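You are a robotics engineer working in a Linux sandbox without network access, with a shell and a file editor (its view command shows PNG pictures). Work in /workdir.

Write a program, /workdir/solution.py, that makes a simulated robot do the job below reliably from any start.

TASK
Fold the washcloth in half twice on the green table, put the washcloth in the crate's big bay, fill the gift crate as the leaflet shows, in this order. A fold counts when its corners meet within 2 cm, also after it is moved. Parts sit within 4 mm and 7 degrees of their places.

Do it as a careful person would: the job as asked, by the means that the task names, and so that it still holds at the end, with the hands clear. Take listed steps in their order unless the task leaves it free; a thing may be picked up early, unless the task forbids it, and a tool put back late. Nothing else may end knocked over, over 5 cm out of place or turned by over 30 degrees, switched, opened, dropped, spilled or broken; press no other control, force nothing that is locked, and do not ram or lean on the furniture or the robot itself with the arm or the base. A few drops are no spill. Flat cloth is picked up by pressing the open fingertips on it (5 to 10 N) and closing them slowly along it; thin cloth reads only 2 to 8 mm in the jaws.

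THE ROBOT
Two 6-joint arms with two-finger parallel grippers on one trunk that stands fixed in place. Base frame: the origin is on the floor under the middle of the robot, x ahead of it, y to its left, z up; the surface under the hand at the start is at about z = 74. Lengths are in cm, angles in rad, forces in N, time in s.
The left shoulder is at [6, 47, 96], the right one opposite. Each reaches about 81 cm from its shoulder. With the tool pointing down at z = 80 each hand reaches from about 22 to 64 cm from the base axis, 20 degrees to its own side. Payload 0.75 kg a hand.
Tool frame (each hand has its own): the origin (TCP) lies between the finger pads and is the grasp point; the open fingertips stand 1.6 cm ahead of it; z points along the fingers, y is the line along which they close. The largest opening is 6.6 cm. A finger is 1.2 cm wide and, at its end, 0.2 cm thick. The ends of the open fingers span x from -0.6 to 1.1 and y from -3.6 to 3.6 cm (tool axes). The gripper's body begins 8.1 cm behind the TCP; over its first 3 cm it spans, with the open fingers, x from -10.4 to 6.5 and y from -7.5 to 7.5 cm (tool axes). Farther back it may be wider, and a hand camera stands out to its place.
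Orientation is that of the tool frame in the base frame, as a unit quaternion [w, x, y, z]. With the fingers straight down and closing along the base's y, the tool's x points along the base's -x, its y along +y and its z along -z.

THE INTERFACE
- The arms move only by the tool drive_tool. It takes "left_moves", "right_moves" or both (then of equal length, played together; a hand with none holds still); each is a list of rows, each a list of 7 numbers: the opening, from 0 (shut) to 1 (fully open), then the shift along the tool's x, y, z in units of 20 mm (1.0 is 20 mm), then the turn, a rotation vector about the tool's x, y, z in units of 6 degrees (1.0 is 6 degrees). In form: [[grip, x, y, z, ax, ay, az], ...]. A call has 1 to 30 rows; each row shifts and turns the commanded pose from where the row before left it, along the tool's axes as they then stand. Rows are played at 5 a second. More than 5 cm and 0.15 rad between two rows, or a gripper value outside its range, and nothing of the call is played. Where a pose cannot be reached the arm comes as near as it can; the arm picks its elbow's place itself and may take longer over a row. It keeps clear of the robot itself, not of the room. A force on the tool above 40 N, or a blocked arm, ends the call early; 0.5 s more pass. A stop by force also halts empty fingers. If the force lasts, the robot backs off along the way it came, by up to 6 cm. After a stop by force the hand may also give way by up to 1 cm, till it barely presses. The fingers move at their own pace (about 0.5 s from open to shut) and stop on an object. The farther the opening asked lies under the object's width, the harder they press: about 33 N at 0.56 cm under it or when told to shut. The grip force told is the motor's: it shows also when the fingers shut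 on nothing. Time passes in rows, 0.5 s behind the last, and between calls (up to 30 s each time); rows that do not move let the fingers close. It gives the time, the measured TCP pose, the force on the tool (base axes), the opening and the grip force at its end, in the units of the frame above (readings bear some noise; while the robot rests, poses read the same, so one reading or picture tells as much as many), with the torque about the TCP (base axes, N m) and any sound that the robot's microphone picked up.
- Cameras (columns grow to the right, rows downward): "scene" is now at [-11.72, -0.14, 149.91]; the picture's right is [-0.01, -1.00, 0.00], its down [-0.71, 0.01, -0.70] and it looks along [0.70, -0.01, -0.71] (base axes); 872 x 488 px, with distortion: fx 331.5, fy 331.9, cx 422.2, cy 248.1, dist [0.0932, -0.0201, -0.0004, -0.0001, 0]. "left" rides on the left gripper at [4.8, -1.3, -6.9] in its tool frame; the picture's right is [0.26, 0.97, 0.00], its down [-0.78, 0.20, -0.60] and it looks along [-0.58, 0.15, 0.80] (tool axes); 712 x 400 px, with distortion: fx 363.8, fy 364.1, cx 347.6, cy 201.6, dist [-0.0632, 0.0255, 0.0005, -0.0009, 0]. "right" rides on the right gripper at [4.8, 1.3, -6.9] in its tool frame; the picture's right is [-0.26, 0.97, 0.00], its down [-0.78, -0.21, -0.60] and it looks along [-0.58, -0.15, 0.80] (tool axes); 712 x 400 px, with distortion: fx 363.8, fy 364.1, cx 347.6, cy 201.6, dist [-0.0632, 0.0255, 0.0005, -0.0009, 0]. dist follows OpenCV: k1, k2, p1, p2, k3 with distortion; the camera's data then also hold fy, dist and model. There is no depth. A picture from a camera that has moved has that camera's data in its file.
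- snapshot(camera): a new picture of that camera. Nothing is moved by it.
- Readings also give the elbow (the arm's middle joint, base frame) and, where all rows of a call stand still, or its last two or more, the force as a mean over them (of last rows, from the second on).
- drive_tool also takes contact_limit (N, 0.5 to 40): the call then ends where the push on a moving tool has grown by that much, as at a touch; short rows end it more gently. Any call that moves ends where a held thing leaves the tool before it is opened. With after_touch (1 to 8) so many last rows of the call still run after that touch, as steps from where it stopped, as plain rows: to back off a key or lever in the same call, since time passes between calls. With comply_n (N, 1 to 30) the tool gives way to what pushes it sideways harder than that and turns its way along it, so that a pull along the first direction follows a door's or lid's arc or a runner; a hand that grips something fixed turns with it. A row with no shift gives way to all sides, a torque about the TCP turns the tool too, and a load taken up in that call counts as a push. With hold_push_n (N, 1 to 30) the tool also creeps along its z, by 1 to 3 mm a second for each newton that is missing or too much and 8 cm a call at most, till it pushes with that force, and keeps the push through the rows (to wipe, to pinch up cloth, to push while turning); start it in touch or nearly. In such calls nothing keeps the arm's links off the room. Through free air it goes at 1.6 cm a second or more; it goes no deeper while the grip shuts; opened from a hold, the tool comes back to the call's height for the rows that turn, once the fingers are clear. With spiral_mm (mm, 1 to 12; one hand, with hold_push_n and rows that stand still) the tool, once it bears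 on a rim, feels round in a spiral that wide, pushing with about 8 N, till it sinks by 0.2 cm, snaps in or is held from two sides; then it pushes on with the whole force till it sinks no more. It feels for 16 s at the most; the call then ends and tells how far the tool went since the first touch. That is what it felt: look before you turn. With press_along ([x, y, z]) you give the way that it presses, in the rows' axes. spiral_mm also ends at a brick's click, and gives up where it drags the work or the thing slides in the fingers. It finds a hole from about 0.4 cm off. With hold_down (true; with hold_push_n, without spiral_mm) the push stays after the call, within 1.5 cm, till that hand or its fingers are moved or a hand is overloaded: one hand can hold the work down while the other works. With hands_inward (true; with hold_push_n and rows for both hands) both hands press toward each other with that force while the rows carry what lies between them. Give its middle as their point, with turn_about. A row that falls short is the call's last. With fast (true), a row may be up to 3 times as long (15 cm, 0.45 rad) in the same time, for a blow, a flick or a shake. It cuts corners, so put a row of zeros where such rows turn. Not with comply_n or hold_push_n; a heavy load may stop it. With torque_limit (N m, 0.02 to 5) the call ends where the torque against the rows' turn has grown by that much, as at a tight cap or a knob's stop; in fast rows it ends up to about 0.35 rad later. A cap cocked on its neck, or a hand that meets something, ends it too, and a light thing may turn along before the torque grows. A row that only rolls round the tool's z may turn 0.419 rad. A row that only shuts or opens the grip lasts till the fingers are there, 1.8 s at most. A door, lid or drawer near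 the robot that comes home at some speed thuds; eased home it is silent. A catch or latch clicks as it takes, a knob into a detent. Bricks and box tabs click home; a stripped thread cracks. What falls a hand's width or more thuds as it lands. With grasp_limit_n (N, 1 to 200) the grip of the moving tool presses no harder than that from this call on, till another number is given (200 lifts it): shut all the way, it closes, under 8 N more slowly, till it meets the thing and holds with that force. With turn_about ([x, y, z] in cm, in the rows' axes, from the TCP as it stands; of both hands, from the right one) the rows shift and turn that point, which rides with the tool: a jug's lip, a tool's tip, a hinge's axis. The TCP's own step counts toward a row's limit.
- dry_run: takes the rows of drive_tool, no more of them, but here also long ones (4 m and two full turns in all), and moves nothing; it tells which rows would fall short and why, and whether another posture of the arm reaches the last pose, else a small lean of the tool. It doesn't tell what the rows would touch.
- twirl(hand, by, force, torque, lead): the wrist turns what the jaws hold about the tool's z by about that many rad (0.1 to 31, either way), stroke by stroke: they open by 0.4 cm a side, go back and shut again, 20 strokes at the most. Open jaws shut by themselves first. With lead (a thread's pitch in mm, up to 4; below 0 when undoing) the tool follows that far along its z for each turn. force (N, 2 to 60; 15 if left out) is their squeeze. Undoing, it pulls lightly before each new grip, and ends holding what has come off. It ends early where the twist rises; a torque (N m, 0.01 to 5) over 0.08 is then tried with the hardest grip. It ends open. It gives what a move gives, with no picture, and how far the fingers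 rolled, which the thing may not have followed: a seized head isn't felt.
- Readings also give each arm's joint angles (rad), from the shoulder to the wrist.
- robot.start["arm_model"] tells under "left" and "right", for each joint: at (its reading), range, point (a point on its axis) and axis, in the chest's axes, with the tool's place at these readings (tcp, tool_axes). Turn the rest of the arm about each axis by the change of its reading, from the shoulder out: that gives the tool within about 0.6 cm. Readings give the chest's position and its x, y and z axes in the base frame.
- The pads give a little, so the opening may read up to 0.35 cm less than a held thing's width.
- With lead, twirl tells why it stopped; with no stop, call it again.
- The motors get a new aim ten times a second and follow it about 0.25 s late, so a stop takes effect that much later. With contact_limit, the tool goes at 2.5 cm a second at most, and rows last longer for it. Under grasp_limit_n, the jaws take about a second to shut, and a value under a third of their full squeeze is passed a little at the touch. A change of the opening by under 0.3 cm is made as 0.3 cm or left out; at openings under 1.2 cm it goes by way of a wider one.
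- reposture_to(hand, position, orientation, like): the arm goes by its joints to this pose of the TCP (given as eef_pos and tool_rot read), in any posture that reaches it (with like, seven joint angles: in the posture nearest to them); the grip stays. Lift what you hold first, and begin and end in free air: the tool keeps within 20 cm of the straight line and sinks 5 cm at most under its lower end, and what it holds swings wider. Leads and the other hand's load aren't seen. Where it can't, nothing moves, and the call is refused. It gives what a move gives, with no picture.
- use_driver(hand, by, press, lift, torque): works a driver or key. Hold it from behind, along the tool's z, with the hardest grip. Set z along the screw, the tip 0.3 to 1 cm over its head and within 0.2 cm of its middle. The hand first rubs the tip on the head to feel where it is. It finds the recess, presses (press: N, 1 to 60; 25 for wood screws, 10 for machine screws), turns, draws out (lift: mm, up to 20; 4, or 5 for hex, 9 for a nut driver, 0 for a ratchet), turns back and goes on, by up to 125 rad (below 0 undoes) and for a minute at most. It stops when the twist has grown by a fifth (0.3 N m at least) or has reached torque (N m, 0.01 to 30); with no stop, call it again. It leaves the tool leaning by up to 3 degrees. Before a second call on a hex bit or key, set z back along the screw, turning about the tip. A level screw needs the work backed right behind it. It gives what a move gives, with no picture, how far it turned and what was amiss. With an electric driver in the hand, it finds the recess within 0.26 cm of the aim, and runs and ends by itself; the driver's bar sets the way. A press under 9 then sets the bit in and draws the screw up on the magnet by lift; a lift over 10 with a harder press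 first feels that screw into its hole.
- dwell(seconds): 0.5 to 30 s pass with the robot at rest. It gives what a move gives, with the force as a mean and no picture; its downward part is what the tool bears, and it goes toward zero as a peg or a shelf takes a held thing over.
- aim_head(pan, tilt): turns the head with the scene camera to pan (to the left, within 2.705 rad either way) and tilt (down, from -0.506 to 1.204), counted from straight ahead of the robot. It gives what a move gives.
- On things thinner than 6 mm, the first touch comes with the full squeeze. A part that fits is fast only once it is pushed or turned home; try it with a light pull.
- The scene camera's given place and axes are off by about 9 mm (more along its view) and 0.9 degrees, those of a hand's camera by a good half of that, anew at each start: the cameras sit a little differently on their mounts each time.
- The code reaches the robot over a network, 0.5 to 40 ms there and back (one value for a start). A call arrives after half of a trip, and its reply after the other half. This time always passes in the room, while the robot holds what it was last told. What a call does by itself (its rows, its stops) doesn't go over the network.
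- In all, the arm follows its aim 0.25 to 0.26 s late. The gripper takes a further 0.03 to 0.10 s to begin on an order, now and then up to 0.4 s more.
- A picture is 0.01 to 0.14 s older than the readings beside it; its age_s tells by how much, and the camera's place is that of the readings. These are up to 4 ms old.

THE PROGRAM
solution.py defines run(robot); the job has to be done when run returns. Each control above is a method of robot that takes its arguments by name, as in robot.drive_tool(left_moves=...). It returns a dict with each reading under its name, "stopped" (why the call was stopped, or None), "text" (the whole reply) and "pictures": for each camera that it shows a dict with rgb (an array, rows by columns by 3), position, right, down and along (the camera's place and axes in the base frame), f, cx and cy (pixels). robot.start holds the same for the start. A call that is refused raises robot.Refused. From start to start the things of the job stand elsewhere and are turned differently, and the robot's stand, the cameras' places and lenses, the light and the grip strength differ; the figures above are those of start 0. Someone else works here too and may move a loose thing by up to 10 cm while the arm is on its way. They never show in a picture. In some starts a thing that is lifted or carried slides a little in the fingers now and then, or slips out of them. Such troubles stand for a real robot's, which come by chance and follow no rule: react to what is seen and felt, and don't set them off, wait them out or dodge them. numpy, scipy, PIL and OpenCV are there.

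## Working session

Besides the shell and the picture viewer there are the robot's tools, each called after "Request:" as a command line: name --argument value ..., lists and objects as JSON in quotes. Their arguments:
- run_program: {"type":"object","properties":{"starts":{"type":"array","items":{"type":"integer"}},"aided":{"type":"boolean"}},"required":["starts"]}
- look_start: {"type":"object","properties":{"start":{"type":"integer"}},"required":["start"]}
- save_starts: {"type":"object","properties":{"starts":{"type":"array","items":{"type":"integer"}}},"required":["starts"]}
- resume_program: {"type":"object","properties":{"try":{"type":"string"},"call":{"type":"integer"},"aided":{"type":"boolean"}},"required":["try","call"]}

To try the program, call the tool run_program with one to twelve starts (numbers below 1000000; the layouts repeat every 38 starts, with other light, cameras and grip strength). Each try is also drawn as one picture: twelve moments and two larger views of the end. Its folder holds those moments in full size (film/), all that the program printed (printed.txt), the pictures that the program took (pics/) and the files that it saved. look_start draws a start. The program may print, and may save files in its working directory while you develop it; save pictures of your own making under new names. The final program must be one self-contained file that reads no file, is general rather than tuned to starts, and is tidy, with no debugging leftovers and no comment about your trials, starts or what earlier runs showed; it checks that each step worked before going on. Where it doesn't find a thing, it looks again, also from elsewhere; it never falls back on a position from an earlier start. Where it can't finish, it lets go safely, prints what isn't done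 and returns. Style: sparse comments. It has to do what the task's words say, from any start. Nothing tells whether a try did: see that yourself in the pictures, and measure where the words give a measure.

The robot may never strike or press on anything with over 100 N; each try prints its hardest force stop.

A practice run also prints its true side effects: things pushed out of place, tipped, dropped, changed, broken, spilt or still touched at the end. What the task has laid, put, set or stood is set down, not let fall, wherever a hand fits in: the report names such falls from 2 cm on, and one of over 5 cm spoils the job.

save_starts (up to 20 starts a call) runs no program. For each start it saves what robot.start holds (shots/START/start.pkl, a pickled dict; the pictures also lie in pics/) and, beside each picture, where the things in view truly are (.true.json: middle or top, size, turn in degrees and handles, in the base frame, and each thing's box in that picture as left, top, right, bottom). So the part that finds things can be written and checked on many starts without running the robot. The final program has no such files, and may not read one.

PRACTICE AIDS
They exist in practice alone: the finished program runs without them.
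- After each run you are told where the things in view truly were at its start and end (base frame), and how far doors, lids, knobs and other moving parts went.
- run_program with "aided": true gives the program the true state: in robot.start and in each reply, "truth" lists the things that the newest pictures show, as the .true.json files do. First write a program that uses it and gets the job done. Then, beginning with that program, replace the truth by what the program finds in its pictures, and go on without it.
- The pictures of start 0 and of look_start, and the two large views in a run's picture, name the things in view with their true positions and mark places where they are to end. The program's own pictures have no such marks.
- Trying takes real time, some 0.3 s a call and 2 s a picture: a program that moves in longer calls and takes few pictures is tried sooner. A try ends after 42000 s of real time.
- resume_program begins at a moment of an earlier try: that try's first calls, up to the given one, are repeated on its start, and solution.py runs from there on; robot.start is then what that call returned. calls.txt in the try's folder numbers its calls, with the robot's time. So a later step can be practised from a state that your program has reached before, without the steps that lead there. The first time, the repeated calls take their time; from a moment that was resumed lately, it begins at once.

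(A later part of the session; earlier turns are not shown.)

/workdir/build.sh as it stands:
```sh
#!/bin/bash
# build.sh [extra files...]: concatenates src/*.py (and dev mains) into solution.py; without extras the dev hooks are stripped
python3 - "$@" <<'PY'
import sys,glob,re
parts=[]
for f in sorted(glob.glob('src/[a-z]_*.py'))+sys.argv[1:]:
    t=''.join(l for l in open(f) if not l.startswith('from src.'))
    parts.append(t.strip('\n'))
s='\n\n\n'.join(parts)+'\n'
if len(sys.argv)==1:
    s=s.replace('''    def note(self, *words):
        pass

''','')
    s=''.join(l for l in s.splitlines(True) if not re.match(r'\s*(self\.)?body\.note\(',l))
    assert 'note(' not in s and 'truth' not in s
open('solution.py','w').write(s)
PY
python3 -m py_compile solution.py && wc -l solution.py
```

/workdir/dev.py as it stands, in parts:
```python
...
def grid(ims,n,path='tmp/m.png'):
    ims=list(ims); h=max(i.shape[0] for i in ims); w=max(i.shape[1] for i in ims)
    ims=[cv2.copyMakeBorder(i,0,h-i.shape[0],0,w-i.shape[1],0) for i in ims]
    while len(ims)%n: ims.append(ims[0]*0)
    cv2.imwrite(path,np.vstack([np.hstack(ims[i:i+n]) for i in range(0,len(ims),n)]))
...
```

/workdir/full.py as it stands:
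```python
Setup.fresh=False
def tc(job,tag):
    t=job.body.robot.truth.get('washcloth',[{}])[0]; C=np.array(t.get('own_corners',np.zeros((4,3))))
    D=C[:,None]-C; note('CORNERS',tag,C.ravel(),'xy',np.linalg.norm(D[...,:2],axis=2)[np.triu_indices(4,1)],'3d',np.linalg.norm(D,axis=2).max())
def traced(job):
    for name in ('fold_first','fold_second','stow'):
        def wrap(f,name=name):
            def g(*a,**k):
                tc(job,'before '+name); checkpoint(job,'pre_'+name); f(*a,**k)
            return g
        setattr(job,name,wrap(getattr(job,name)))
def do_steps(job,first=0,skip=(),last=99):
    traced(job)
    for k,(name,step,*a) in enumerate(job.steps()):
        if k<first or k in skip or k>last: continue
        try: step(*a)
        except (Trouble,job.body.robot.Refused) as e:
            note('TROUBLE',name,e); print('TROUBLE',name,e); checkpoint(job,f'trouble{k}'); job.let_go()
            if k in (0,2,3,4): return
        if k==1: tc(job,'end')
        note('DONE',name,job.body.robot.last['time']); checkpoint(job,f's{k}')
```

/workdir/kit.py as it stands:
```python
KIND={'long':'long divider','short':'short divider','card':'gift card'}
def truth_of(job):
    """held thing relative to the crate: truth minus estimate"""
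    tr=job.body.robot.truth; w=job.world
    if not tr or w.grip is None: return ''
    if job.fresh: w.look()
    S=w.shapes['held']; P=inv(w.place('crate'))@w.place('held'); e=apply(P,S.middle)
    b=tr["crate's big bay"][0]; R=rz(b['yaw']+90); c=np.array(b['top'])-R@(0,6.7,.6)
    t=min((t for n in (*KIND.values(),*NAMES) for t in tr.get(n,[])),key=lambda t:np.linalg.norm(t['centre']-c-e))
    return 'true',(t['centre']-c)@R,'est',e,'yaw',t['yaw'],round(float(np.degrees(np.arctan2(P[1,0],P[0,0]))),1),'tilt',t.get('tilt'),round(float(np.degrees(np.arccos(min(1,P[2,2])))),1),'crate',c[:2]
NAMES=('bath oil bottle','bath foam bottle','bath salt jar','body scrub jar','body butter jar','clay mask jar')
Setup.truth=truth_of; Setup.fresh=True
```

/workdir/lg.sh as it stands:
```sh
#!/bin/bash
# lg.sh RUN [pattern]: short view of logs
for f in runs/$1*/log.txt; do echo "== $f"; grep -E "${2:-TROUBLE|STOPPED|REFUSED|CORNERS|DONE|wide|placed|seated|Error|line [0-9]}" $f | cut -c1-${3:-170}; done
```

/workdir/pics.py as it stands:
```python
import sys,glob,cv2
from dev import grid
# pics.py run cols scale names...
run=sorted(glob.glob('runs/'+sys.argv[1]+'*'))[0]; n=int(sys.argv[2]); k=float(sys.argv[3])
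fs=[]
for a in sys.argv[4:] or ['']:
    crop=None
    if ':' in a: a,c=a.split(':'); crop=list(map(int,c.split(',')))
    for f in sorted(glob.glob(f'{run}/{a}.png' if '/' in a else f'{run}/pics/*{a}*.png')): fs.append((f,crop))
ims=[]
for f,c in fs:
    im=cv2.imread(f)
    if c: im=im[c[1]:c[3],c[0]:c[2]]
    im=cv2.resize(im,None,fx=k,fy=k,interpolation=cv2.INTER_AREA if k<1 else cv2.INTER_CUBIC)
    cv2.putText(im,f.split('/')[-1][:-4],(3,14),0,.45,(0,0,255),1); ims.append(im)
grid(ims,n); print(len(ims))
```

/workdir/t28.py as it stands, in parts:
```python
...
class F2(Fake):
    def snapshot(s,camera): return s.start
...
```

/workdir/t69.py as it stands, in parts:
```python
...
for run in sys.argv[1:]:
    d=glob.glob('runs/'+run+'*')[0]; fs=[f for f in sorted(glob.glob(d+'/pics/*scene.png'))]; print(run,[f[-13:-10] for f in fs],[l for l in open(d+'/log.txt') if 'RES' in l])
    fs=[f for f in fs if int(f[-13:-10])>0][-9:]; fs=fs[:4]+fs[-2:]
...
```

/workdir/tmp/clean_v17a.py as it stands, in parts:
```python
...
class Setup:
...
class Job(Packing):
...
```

View /workdir/runs/103_start368711/film.png

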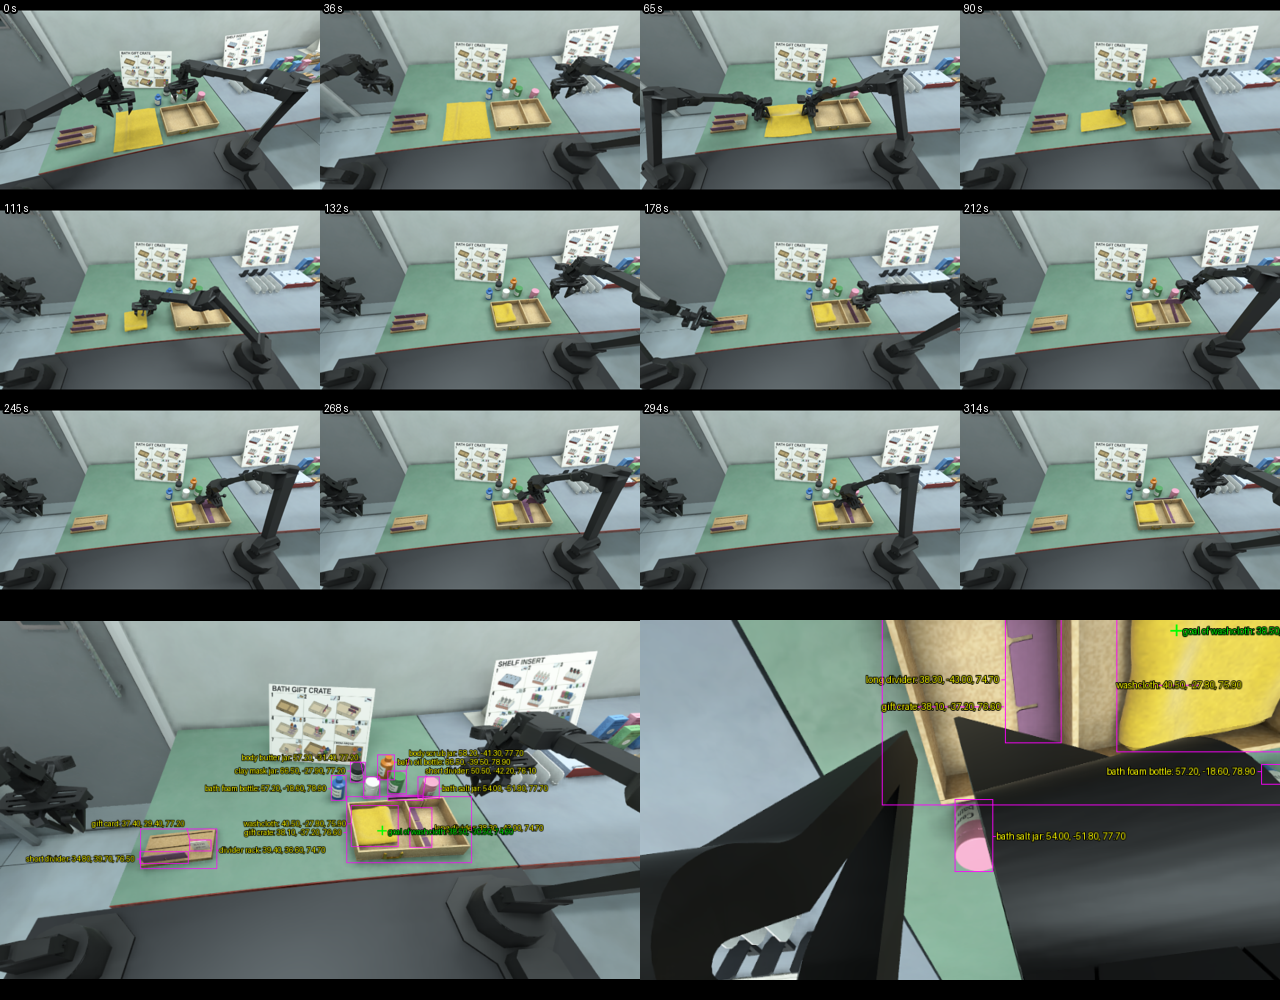

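```bash
cd /workdir && python3 pics.py 103_start368711 3 0.62 114_right 125_right 127_right 147_right 157_right 162_right && cp tmp/m.png tmp/m1.png && python3 pics.py 103_start368711 3 2.2 113_scene:420,200,660,340 124_scene:420,200,660,340 137_scene:420,200,660,340 146_scene:420,200,660,340 156_scene:420,200,660,340 161_scene:420,200,660,340
```

```text
6
6
```

View /workdir/tmp/m1.png

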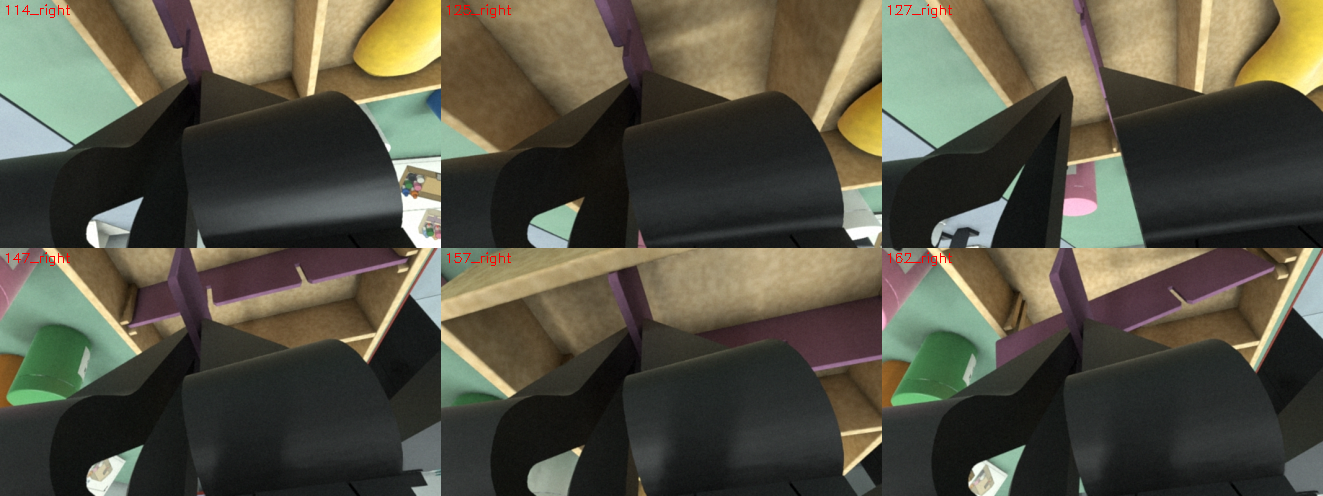

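View /workdir/tmp/m.png

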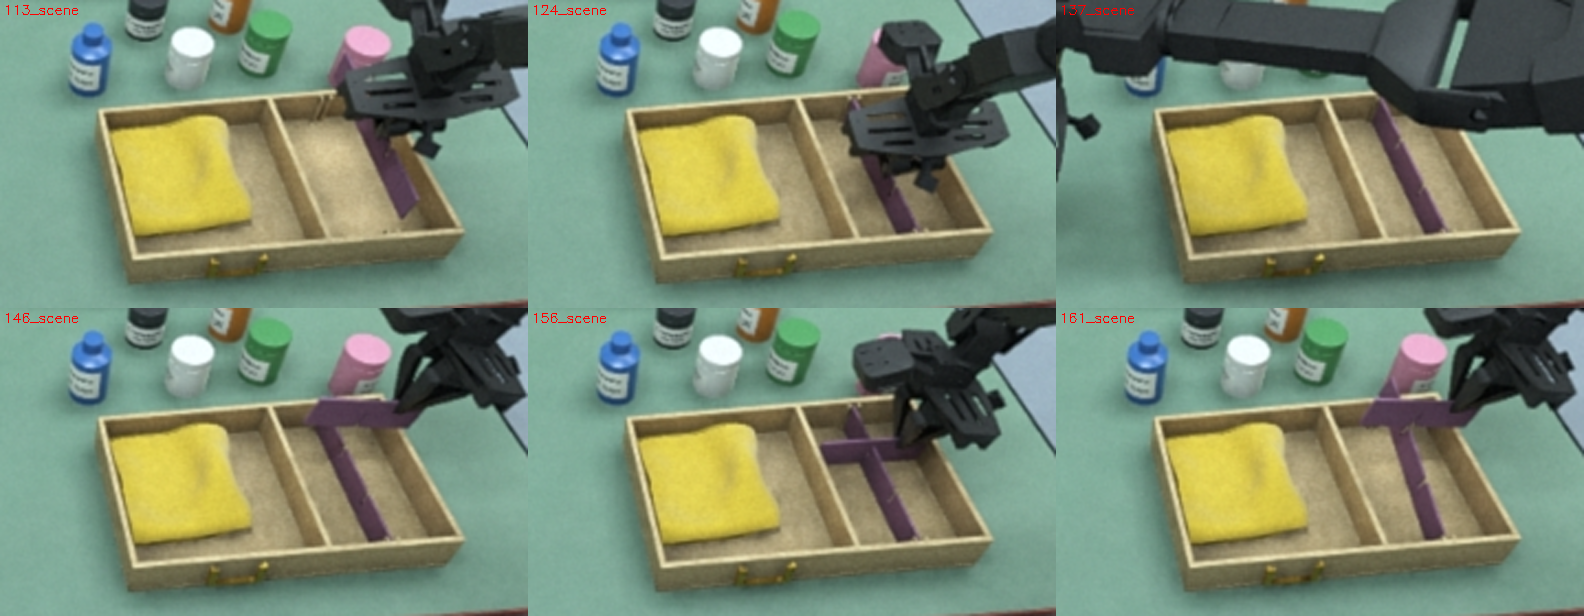

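```bash
cd /workdir && python3 pics.py 103_start368711 2 1.1 147_right 157_right 127_right 156_scene:400,160,760,360 && cat > m45.py <<'EOF'
@guarded
def run(robot):
    job=Job(robot); Setup.fresh=False; do_steps(job,last=4)
EOF
./build.sh spy.py kit.py full.py m45.py
```

```text
4
2447 solution.py
```

View /workdir/tmp/m.png

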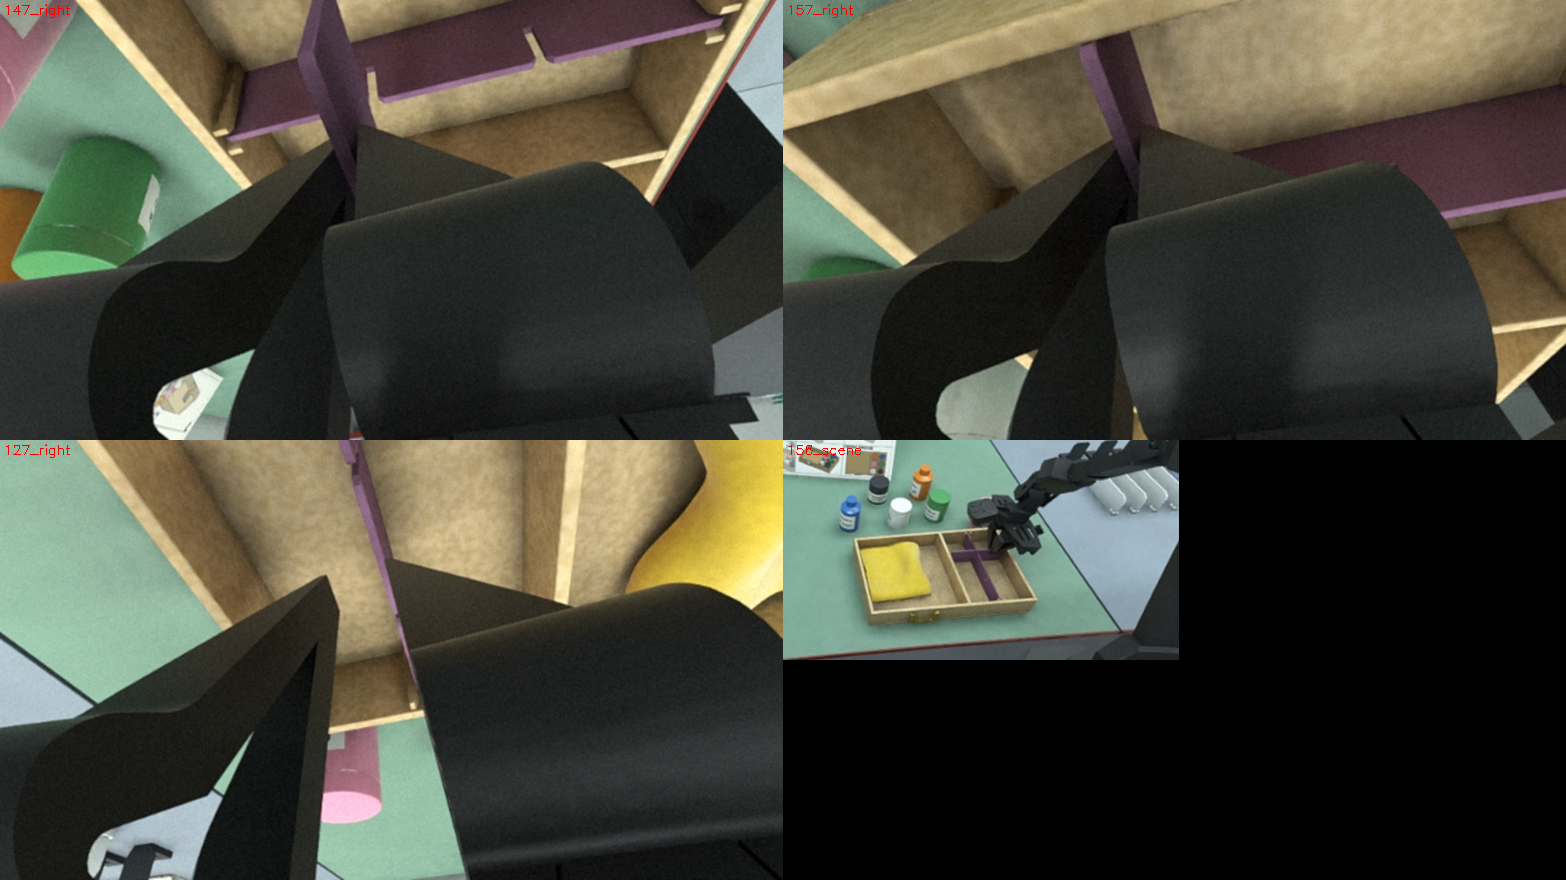

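Request:
run_program --starts '[368711]' --aided true

```text
start 368711: the program ran to its end; ended at 260 s after 177 calls; force stops 0; side effects: none; picture: runs/104_start368711/film.png
truly, at the start (base frame, cm): washcloth middle [39.1, -0.1, 74.4], its own corners [[24.8, 15.2, 74.3], [23.7, -14.2, 74.3], [52.9, -15.1, 74.4], [54.6, 13.8, 74.3]], 99% lying open; green table top [65.5, -8.0, 74.0], turned -90.0 degrees; crate's big bay top [38.3, -28.3, 74.6], turned -90.0 degrees; long divider middle [44.1, 36.7, 76.5], turned -89.0 degrees; short divider middle [39.5, 39.8, 76.5], turned -89.0 degrees; short divider middle [35.0, 39.8, 76.5], turned -89.0 degrees; gift card middle [37.5, 29.4, 77.2], turned -89.0 degrees; bath oil bottle middle [66.5, -39.5, 78.9], turned 171.0 degrees; bath foam bottle middle [57.2, -18.6, 78.9], turned -148.0 degrees; bath salt jar middle [54.0, -51.8, 77.7], turned -37.0 degrees; body scrub jar middle [58.2, -41.3, 77.7], turned -171.0 degrees; body butter jar middle [57.2, -31.4, 77.2], turned 154.0 degrees; clay mask jar middle [66.5, -27.9, 77.2], turned -107.0 degrees; gift crate middle [38.0, -35.0, 76.6], turned -90.0 degrees; divider rack middle [39.6, 36.6, 74.7], turned -89.0 degrees
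truly, at the end (base frame, cm): washcloth middle [40.0, -26.0, 76.1], its own corners [[45.5, -18.8, 75.8], [45.1, -19.6, 78.3], [45.8, -18.8, 78.7], [46.3, -18.8, 76.9]], 24% lying open; green table top [65.5, -8.0, 74.0], turned -90.0 degrees; crate's big bay top [38.3, -28.3, 74.6], turned -90.0 degrees; long divider middle [38.4, -45.1, 76.7], turned -180.0 degrees; short divider middle [41.6, -45.1, 76.7], turned -90.0 degrees; short divider middle [35.3, -45.1, 76.7], turned -90.0 degrees; gift card middle [37.4, 29.4, 77.2], turned -89.0 degrees; bath oil bottle middle [66.5, -39.5, 78.9], turned 171.0 degrees; bath foam bottle middle [57.2, -18.6, 78.9], turned -148.0 degrees; bath salt jar middle [54.0, -51.8, 77.7], turned -37.0 degrees; body scrub jar middle [58.2, -41.3, 77.7], turned -171.0 degrees; body butter jar middle [57.2, -31.4, 77.2], turned 154.0 degrees; clay mask jar middle [66.5, -27.9, 77.2], turned -107.0 degrees; gift crate middle [38.1, -35.0, 76.6], turned -90.0 degrees; divider rack middle [39.4, 36.6, 74.7], turned -89.0 degrees; lane divider middle [61.0, -85.5, 76.9], turned -90.0 degrees
```

```bash
cd /workdir && ./lg.sh 104 "hover|entry|entered|seat|stands|STOPPED" 220; ls runs/104_start368711/pics | grep right.png | tr '\n' ' '; cat runs/103_start368711/pics/157_right.json | head -c 900
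```

```text
== runs/104_start368711/log.txt
106 hover (true [  0.3 -10.2  10.2] est [  0.32 -10.18  10.29] yaw -180.00 -180.00 tilt 6 6.10 crate [ 38.3 -35. ])
112 entry None [-0.07  0.05 -0.05  0.   -0.    0.  ] [-3.1 -1.6  1.3]
113 entered [-0.17  0.03 -0.13  0.   -0.    0.  ] [ 0.5 -0.2  4.8] (true [  0.2 -10.1   2.7] est [  0.15 -10.08   2.77] yaw -180.00 179.90 tilt 0 0.30 crate [ 38.3 -35. ])
115 seat True 0.18 (true [  0.2 -10.1   2.7] est [  0.15 -10.05   2.73] yaw -180.00 179.70 tilt 0 0.00 crate [ 38.3 -35. ])
117 stands True 0.03 (true [  0.2 -10.1   2.7] est [  0.03 -10.02   2.7 ] yaw -180.00 180.00 tilt 0 0.10 crate [ 38.3 -35. ])
136 hover (true [  3.2 -10.3  10.5] est [  3.12 -10.41  10.55] yaw -90.00 -89.70 tilt 8 8.20 crate [ 38.3 -35. ])
142 entry None [-0.07 -0.05 -0.17  0.01 -0.    0.01] [ 0.3 -0.9  2.6]
145 entered [-0.07  0.17 -0.13 -0.   -0.01  0.  ] [1.1 0.1 4.5] (true [  3.1 -10.    2.7] est [  3.09 -10.05   2.76] yaw -90.00 -90.20 tilt 1 0.40 crate [ 38.3 -35. ])
147 seat True 0.24 (true [  3.1 -10.    2.7] est [  3.09 -10.01   2.8 ] yaw -90.00 -90.10 tilt 1 0.40 crate [ 38.3 -35. ])
149 stands True 0.04 (true [  3.1 -10.    2.7] est [  3.17 -10.12   2.72] yaw -90.00 -90.10 tilt 0 0.20 crate [ 38.3 -35. ])
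166 hover (true [ -3.3 -10.2  10.2] est [ -3.39 -10.24  10.31] yaw -90.00 -89.40 tilt 9 8.40 crate [ 38.3 -35. ])
172 entry None [ 0.06 -0.   -0.07  0.   -0.   -0.  ] [0.7 0.1 1.3]
173 entered [-0.05 -0.12 -0.16  0.01 -0.    0.  ] [-1.8 -1.7 11.1] (true [ -3.  -10.1   2.7] est [ -3.11 -10.08   2.78] yaw -90.00 -90.10 tilt 0 0.50 crate [ 38.3 -35. ])
175 seat True 0.18 (true [ -3.  -10.1   2.7] est [ -3.16 -10.05   2.8 ] yaw -90.00 -90.10 tilt 0 0.40 crate [ 38.3 -35. ])
177 stands True 0.11 (true [ -3.  -10.1   2.7] est [ -3.18 -10.11   2.77] yaw -90.00 -90.20 tilt 0 0.30 crate [ 38.3 -35. ])
000_right.png 006_right.png 011_right.png 015_right.png 019_right.png 112_right.png 122_right.png 132_right.png 134_right.png 145_right.png 155_right.png 167_right.png 169_right.png 179_right.png 187_right.png 196_right.png 198_right.png {"position": [40.08, -54.45, 85.59], "right": [-0.9607, 0.2773, 0.0148], "down": [0.2019, 0.661, 0.7227], "along": [0.1907, 0.6973, -0.6909], "f": 363.8, "cx": 347.6, "cy": 201.6, "fy": 364.1, "dist": [-0.0632, 0.0255, 0.0005, -0.0009, 0], "model": "radial", "age_s": 0.041}
```

```bash
cd /workdir && python3 - <<'EOF'
import json,glob,numpy as np
np.set_printoptions(precision=2,suppress=True)
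for run,names in (('103_start368711',['114','125','127','138','147','157','162','172','177']),('104_start368711',['122','132','134','145','155','167','169'])):
    for n in names:
        f=f'runs/{run}/pics/{n}_right.json'; d=json.load(open(f))
        R=np.array([d['right'],d['down'],d['along']]).T
        # nominal mount
        al=np.array([-0.577,-0.153,0.802]); r=np.array([-0.256,0.967,0]); dn=np.cross(al,r); M=np.c_[np.cross(dn,al),dn,al]
        Rt=R@M.T; p=np.array(d['position'])-Rt@np.array([4.8,1.3,-6.9])
        print(run[:3],n,p,Rt[:,2],Rt[:,1])
EOF
sed -n 112,142p runs/104_start368711/calls.txt | tr '\n' ';' | cut -c1-900; echo; sed -n 136,150p runs/104_start368711/calls.txt | tr '\n' ';'
```

```text
103 114 [ 37.11 -45.19  86.31] [ 0.33  0.   -0.94] [0.02 1.   0.01]
103 125 [ 37.25 -45.19  79.27] [ 0.25  0.01 -0.97] [0.03 1.   0.02]
103 127 [ 35.59 -45.17  85.7 ] [ 0.24  0.01 -0.97] [0.03 1.   0.02]
103 138 [33.56 -0.69 89.84] [ 0.02  0.23 -0.97] [-1.    0.02 -0.01]
103 147 [ 41.25 -49.14  86.06] [ 0.03  0.35 -0.94] [-1.    0.03 -0.02]
103 157 [ 41.7  -48.62  79.62] [ 0.03  0.16 -0.99] [-1.    0.03 -0.03]
103 162 [ 41.3  -48.95  86.23] [ 0.04  0.28 -0.96] [-1.    0.04 -0.03]
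103 172 [ 41.4  -48.33  79.73] [ 0.04  0.13 -0.99] [-1.    0.05 -0.03]
103 177 [ 41.75 -48.97  86.34] [ 0.04  0.27 -0.96] [-1.    0.04 -0.03]
104 122 [ 37.56 -45.25  86.35] [ 0.34  0.   -0.94] [0.03 1.   0.01]
104 132 [ 37.6  -45.15  78.9 ] [ 0.24  0.01 -0.97] [0.03 1.   0.01]
104 134 [ 35.98 -45.21  85.47] [ 0.24  0.01 -0.97] [0.03 1.   0.02]
104 145 [33.64 -0.46 89.95] [ 0.01  0.23 -0.97] [-1.    0.02 -0.01]
104 155 [ 41.47 -49.32  85.78] [ 0.03  0.33 -0.94] [-1.    0.04 -0.02]
104 167 [ 41.39 -48.79  78.62] [ 0.02  0.19 -0.98] [-1.    0.04 -0.01]
104 169 [ 41.26 -50.02  85.08] [ 0.02  0.19 -0.98] [-1.    0.04 -0.01]
112 172.9 s drive_tool;113 174.9 s drive_tool;114 174.9 s snapshot;115 175.0 s snapshot;116 177.4 s drive_tool;117 177.4 s snapshot;118 181.0 s drive_tool;119 181.1 s snapshot;120 182.1 s drive_tool;121 183.4 s drive_tool;122 184.2 s drive_tool;123 185.5 s drive_tool;124 187.0 s drive_tool;125 190.7 s drive_tool;126 190.7 s snapshot;127 190.9 s snapshot;128 192.3 s drive_tool;129 193.6 s drive_tool;130 194.3 s drive_tool;131 195.0 s drive_tool;132 196.4 s drive_tool;133 198.3 s drive_tool;134 202.9 s drive_tool;135 202.9 s snapshot;136 203.0 s snapshot;137 204.9 s drive_tool;138 205.6 s drive_tool;139 206.3 s drive_tool;140 207.1 s drive_tool;141 207.8 s drive_tool;142 212.4 s drive_tool;

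136 203.0 s snapshot;137 204.9 s drive_tool;138 205.6 s drive_tool;139 206.3 s drive_tool;140 207.1 s drive_tool;141 207.8 s drive_tool;142 212.4 s drive_tool;143 213.2 s drive_tool;144 214.0 s drive_tool;145 216.1 s drive_tool;146 216.1 s snapshot;147 216.3 s snapshot;148 218.7 s drive_tool;149 218.7 s snapshot;150 222.4 s drive_tool;
```

```bash
cd /workdir && cat > solution.py <<'EOF'
def run(robot):
    print(robot.start['text'][:900])
    r = robot.snapshot(camera='scene')
    t = r['truth']; t = t['things'] if isinstance(t, dict) else t
    for x in t:
        if 'divider' in x['name'] or 'crate' in x['name']: print({k: v for k, v in x.items() if k not in ('box',)})
    for d in (0.15, 0.15, 0.15):
        r = robot.drive_tool(right_moves=[[0, 0, 0, d, 0, 0, 0], [0]*7, [0]*7])
        print(r['right_eef_pos'], r['right_wrist_force'], r['stopped'])
    t = robot.snapshot(camera='scene')['truth']; t = t['things'] if isinstance(t, dict) else t
    for x in t:
        if 'divider' in x['name'] or 'crate' in x['name']: print({k: v for k, v in x.items() if k not in ('box',)})
    robot.snapshot(camera='right')
EOF
```

```text
(no output)
```

Request:
resume_program --try "103_start368711" --call 136 --aided true

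```text
start 368711: the program ran to its end; ended at 211 s after 6 calls; force stops 0; side effects: gc short0 is still touched; picture: runs/105_start368711/film.png
truly, at the start (base frame, cm): washcloth middle [39.1, -0.1, 74.4], its own corners [[24.8, 15.2, 74.3], [23.7, -14.2, 74.3], [52.9, -15.1, 74.4], [54.6, 13.8, 74.3]], 99% lying open; green table top [65.5, -8.0, 74.0], turned -90.0 degrees; crate's big bay top [38.3, -28.3, 74.6], turned -90.0 degrees; long divider middle [44.1, 36.7, 76.5], turned -89.0 degrees; short divider middle [39.5, 39.8, 76.5], turned -89.0 degrees; short divider middle [35.0, 39.8, 76.5], turned -89.0 degrees; gift card middle [37.5, 29.4, 77.2], turned -89.0 degrees; bath oil bottle middle [66.5, -39.5, 78.9], turned 171.0 degrees; bath foam bottle middle [57.2, -18.6, 78.9], turned -148.0 degrees; bath salt jar middle [54.0, -51.8, 77.7], turned -37.0 degrees; body scrub jar middle [58.2, -41.3, 77.7], turned -171.0 degrees; body butter jar middle [57.2, -31.4, 77.2], turned 154.0 degrees; clay mask jar middle [66.5, -27.9, 77.2], turned -107.0 degrees; gift crate middle [38.0, -35.0, 76.6], turned -90.0 degrees; divider rack middle [39.6, 36.6, 74.7], turned -89.0 degrees
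truly, at the end (base frame, cm): washcloth middle [40.5, -26.1, 76.0], its own corners [[47.5, -19.7, 74.9], [46.5, -19.3, 76.6], [47.3, -19.0, 76.0], [47.4, -19.1, 75.5]], 24% lying open; green table top [65.5, -8.0, 74.0], turned -90.0 degrees; crate's big bay top [38.3, -28.3, 74.6], turned -90.0 degrees; long divider middle [38.5, -45.1, 76.7], turned -180.0 degrees; short divider middle [41.7, -45.1, 77.0], turned -89.0 degrees; short divider middle [34.8, 39.7, 76.5], turned -89.0 degrees; gift card middle [37.4, 29.4, 77.2], turned -89.0 degrees; bath oil bottle middle [66.5, -39.5, 78.9], turned 171.0 degrees; bath foam bottle middle [57.2, -18.6, 78.9], turned -148.0 degrees; bath salt jar middle [54.0, -51.8, 77.7], turned -37.0 degrees; body scrub jar middle [58.2, -41.3, 77.7], turned -171.0 degrees; body butter jar middle [57.2, -31.4, 77.2], turned 154.0 degrees; clay mask jar middle [66.5, -27.9, 77.2], turned -107.0 degrees; gift crate middle [38.1, -35.0, 76.6], turned -90.0 degrees; divider rack middle [39.4, 36.6, 74.7], turned -89.0 degrees; lane divider middle [61.0, -85.5, 76.9], turned -90.0 degrees
ght_tool_rot: [0.07, -0.696, 0.713, 0.047]
right_wrist_force: [-1.9, -0.4, 2.9]
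right_torque: [-0.22, 0.05, -0.02]
right_grip_width: 0.18
right_grip_force: 32.7
right_joint angles: [-0.138, 0.353, 0.0, 2.087, 0.26, 0.709, -1.885]
right_elbow: [21.81, -49.2, 122.1]
right joints allow a turn about the tool's z of: [4.887, -1.047]
chest position: [-0.02, 0.01, 96.0]
chest axes: [[1.0, 0.0, 0.0002], [0.0, 1.0, -0.0001], [-0.0002, 0.0001, 1.0]]
head pan, tilt: [-0.099, 0.85]
stopped in row 7 (right hand): the force on the tool changed by as much as was aske
{'name': "crate's big bay", 'top': [38.3, -28.3, 74.6], 'size': [19.6, 19.2], 'yaw': -90.0}
{'name': 'long divider', 'centre': [38.5, -45.1, 76.7], 'size': [19.0, 0.3, 4.2], 'yaw': -180.0, 'tilt': 0, 'foot_top_z': [74.6, 78.8]}
{'name': 'short divider', 'centre': [41.7, -45.1, 77.6], 'size': [12.6, 0.3, 4.2], 'yaw': -89.0, 'tilt': 3, 'foot_top_z': [75.2, 80.0]}
{'name': 'short divider', 'centre': [34.8, 39.7, 76.5], 'size': [12.6, 0.3, 4.2], 'yaw': -89.0, 'tilt': 0, 'foot_top_z': [74.4, 78.6]}
{'name': 'gift crate', 'centre': [38.0, -35.0, 76.6], 'size': [34.2, 21.0, 5.2], 'yaw': -90.0, 'tilt': 0, 'foot_top_z': [74.0, 79.2]}
{'name': 'divider rack', 'centre': [39.4, 36.6, 74.7], 'size': [20.8, 11.2, 1.4], 'yaw': -89.0, 'tilt': 0, 'foot_top_z': [74.0, 75.4]}
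{'name': 'lane divider', 'centre': [61.0, -85.5, 76.9], 'size': [1.4, 15.4, 5.8], 'yaw': -90.0, 'tilt': 0, 'foot_top_z': [74.0, 79.8]}
[41.66, -48.6, 79.47] [-3.5, 0.8, 6.3] None
[41.67, -48.6, 79.41] [-6.2, -0.2, 12.9] None
[41.71, -48.57, 78.89] [-2.2, 0.4, 2.3] None
{'name': "crate's big bay", 'top': [38.3, -28.3, 74.6], 'size': [19.6, 19.2], 'yaw': -90.0}
{'name': 'long divider', 'centre': [38.5, -45.1, 76.7], 'size': [19.0, 0.3, 4.2], 'yaw': -180.0, 'tilt': 0, 'foot_top_z': [74.6, 78.8]}
{'name': 'short divider', 'centre': [41.7, -45.1, 77.0], 'size': [12.6, 0.3, 4.2], 'yaw': -89.0, 'tilt': 3, 'foot_top_z': [74.6, 79.4]}
{'name': 'short divider', 'centre': [34.8, 39.7, 76.5], 'size': [12.6, 0.3, 4.2], 'yaw': -89.0, 'tilt': 0, 'foot_top_z': [74.4, 78.6]}
{'name': 'gift crate', 'centre': [38.1, -35.0, 76.6], 'size': [34.2, 21.0, 5.2], 'yaw': -90.0, 'tilt': 0, 'foot_top_z': [74.0, 79.2]}
{'name': 'divider rack', 'centre': [39.4, 36.6, 74.7], 'size': [20.8, 11.2, 1.4], 'yaw': -89.0, 'tilt': 0, 'foot_top_z': [74.0, 75.4]}
{'name': 'lane divider', 'centre': [61.0, -85.5, 76.9], 'size': [1.4, 15.4, 5.8], 'yaw': -90.0, 'tilt': 0, 'foot_top_z': [74.0, 79.8]}
```

```bash
cd /workdir
for s in 558186 761870; do ls runs/103_start$s/pics | grep scene.png | head -24 | tr '\n' ' '; echo; grep snapshot runs/103_start$s/calls.txt | head -36 | cut -d' ' -f1,2 | tr '\n' ';'; echo; done; cat t68.py | head -30
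```

```text
000_scene.png 008_scene.png 028_scene.png 029_scene.png 036_scene.png 045_scene.png 052_scene.png 053_scene.png 059_scene.png 067_scene.png 069_scene.png 071_scene.png 074_scene.png 082_scene.png 083_scene.png 086_scene.png 094_scene.png 095_scene.png 097_scene.png 101_scene.png 102_scene.png 113_scene.png 125_scene.png 135_scene.png 
4 4.8;5 5.1;7 6.5;9 10.6;10 11.7;13 15.5;14 15.9;16 21.0;17 21.9;20 29.4;23 38.9;24 40.4;30 49.8;38 59.7;43 82.2;44 82.5;49 88.2;56 97.1;58 100.5;60 101.4;63 103.7;70 114.9;71 115.2;74 120.6;81 131.8;82 131.9;84 134.4;88 141.1;89 141.4;91 145.8;99 157.0;100 157.1;110 170.5;111 170.6;119 181.0;120 181.1;
000_scene.png 008_scene.png 027_scene.png 028_scene.png 034_scene.png 043_scene.png 050_scene.png 051_scene.png 058_scene.png 066_scene.png 068_scene.png 070_scene.png 073_scene.png 080_scene.png 081_scene.png 084_scene.png 092_scene.png 093_scene.png 095_scene.png 100_scene.png 101_scene.png 111_scene.png 122_scene.png 132_scene.png 
4 4.7;5 5.0;7 6.3;9 9.9;10 10.4;12 13.6;13 14.1;15 19.1;16 19.9;19 27.4;22 34.3;23 35.9;28 49.5;36 59.4;41 72.8;42 73.4;48 80.5;55 89.7;57 92.8;59 93.7;62 96.1;68 106.7;69 107.2;72 112.2;79 122.9;80 123.0;82 125.5;86 132.3;87 132.8;89 135.5;96 145.7;97 145.8;106 157.7;107 157.8;115 168.5;116 168.6;
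import cv2,numpy as np,glob,re,sys,json
# t68.py RUN... : scene crops of the second fold
rows=[]
for run in sys.argv[1:]:
    d=glob.glob('runs/'+run+'*')[0]; t=open(d+'/log.txt').read()
    calls=[l.split() for l in open(d+'/calls.txt')]; snaps=[int(c[0]) for c in calls if c[0].isdigit() and c[3]=='snapshot']
    pics=sorted(f for f in glob.glob(d+'/pics/*.png') if not f.split('/')[-1].startswith('000'))
    n=int(re.findall(r'(\d+) drawn \[',t)[0]); k=[i for i,s in enumerate(snaps) if s<=n][-1]
    e=int(re.findall(r'(\d+) CORNERS before stow',t)[0]); ke=[i for i,s in enumerate(snaps) if s<=e][-1]
    ims=[]
    for i in (k-2,k,k+1,ke-2,ke):
        im=cv2.imread(pics[i]); hsv=cv2.cvtColor(im,cv2.COLOR_BGR2HSV); m=(hsv[...,0]>20)&(hsv[...,0]<32)&(hsv[...,1]>170)
        m[:200]=0; v,u=np.nonzero(m); cu,cv=(int(np.median(u))+10,int(np.median(v))-12) if len(u) else (400,280)
        c=cv2.resize(im[cv-45:cv+45,cu-65:cu+65],None,fx=2.4,fy=2.4,interpolation=cv2.INTER_CUBIC); cv2.putText(c,run+' '+pics[i][-13:-10],(3,14),0,.45,(0,0,255),1); ims.append(c)
    rows.append(np.hstack(ims))
cv2.imwrite('tmp/m.png',np.vstack(rows))
```

```bash
cd /workdir && cat > t73.py <<'EOF'
import cv2,numpy as np,glob,sys
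from dev import grid
# t73.py RUN n0 n1 : scene crops round the cloth
d=glob.glob('runs/'+sys.argv[1]+'*')[0]; a,b=map(int,sys.argv[2:4]); ims=[]
for f in sorted(glob.glob(d+'/pics/*scene.png')):
    n=int(f.split('/')[-1][:3])
    if not a<=n<=b: continue
    im=cv2.imread(f); hsv=cv2.cvtColor(im,cv2.COLOR_BGR2HSV); m=(hsv[...,0]>20)&(hsv[...,0]<32)&(hsv[...,1]>150)
    m[:215]=0; v,u=np.nonzero(m); cu,cv=(int(np.median(u))+5,int(np.median(v))-8) if len(u) else (400,280)
    c=cv2.resize(im[cv-52:cv+52,cu-72:cu+72],None,fx=2.6,fy=2.6,interpolation=cv2.INTER_CUBIC); cv2.putText(c,f'{n}',(3,14),0,.5,(0,0,255),1); ims.append(c)
grid(ims,4)
EOF
python3 t73.py 103_start558186 45 102; cp tmp/m.png tmp/m1.png; python3 t73.py 103_start761870 43 101
```

```text
(no output)
```

View /workdir/tmp/m1.png

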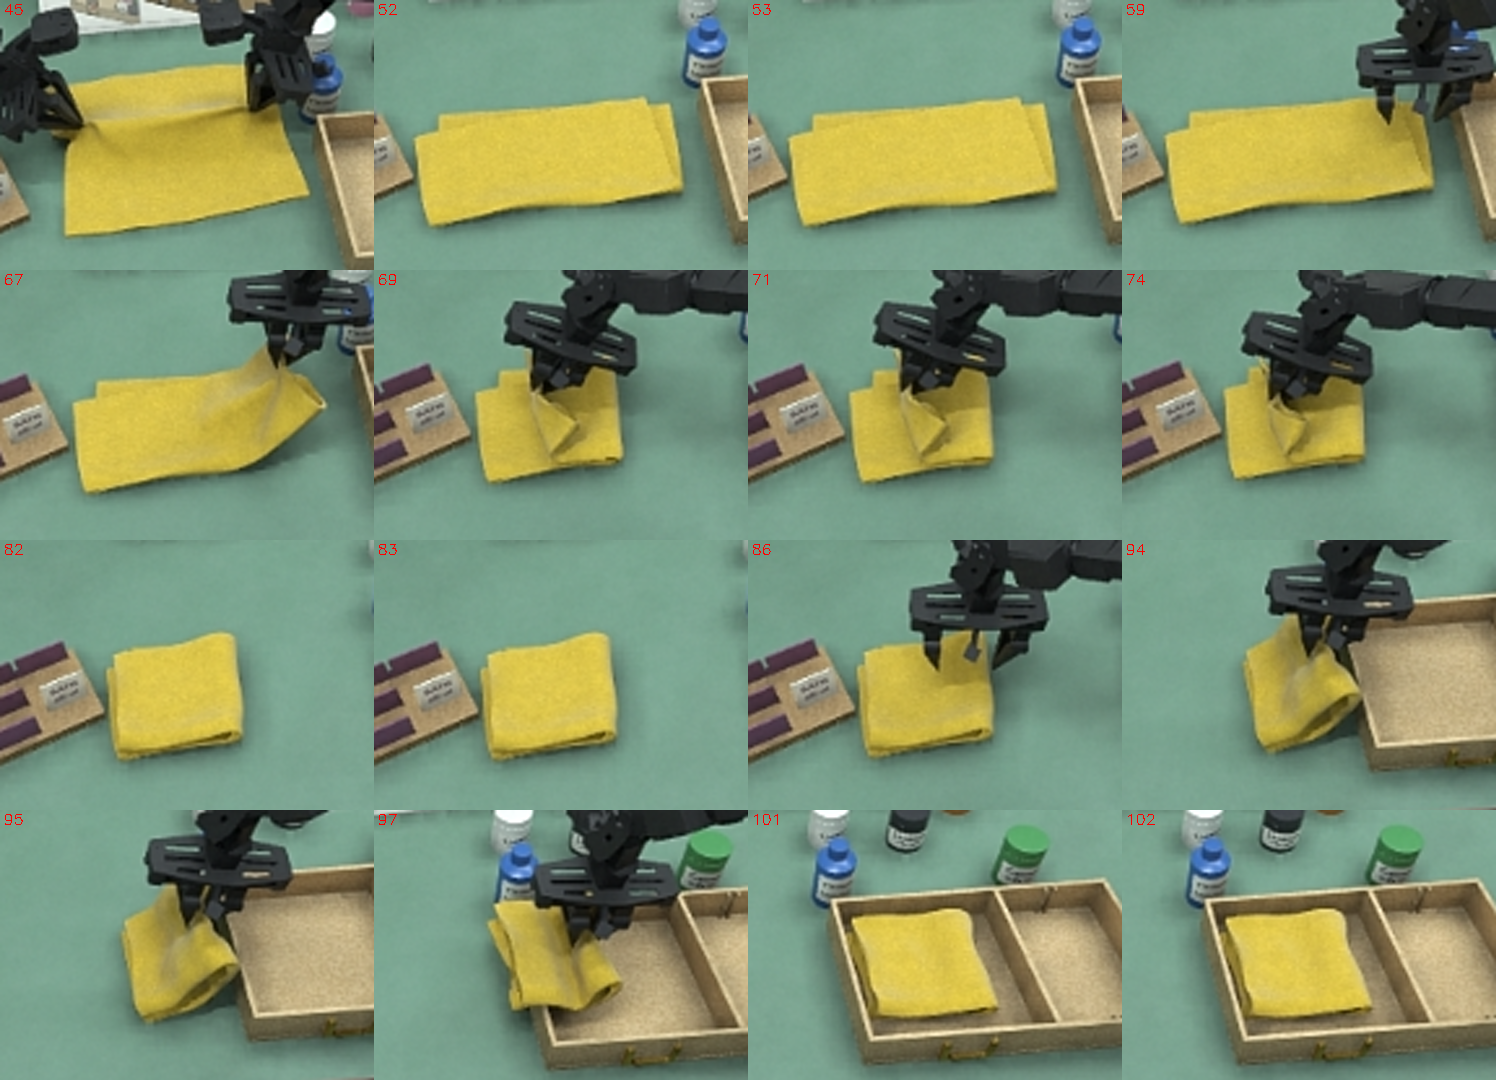

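View /workdir/tmp/m.png

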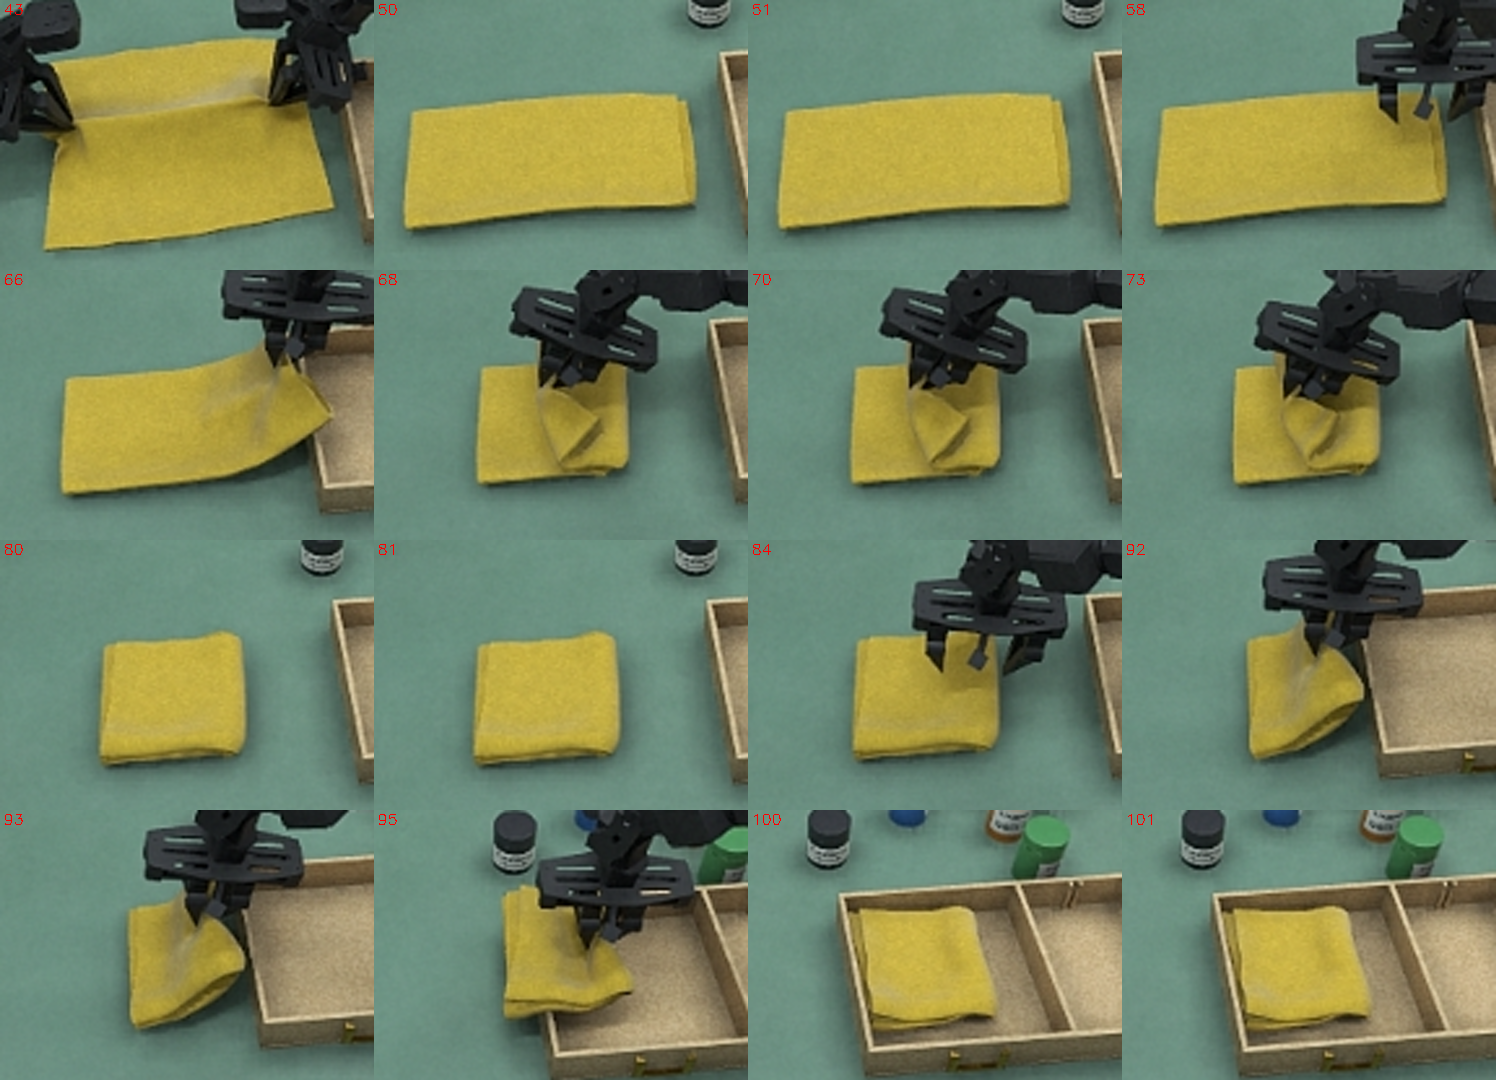

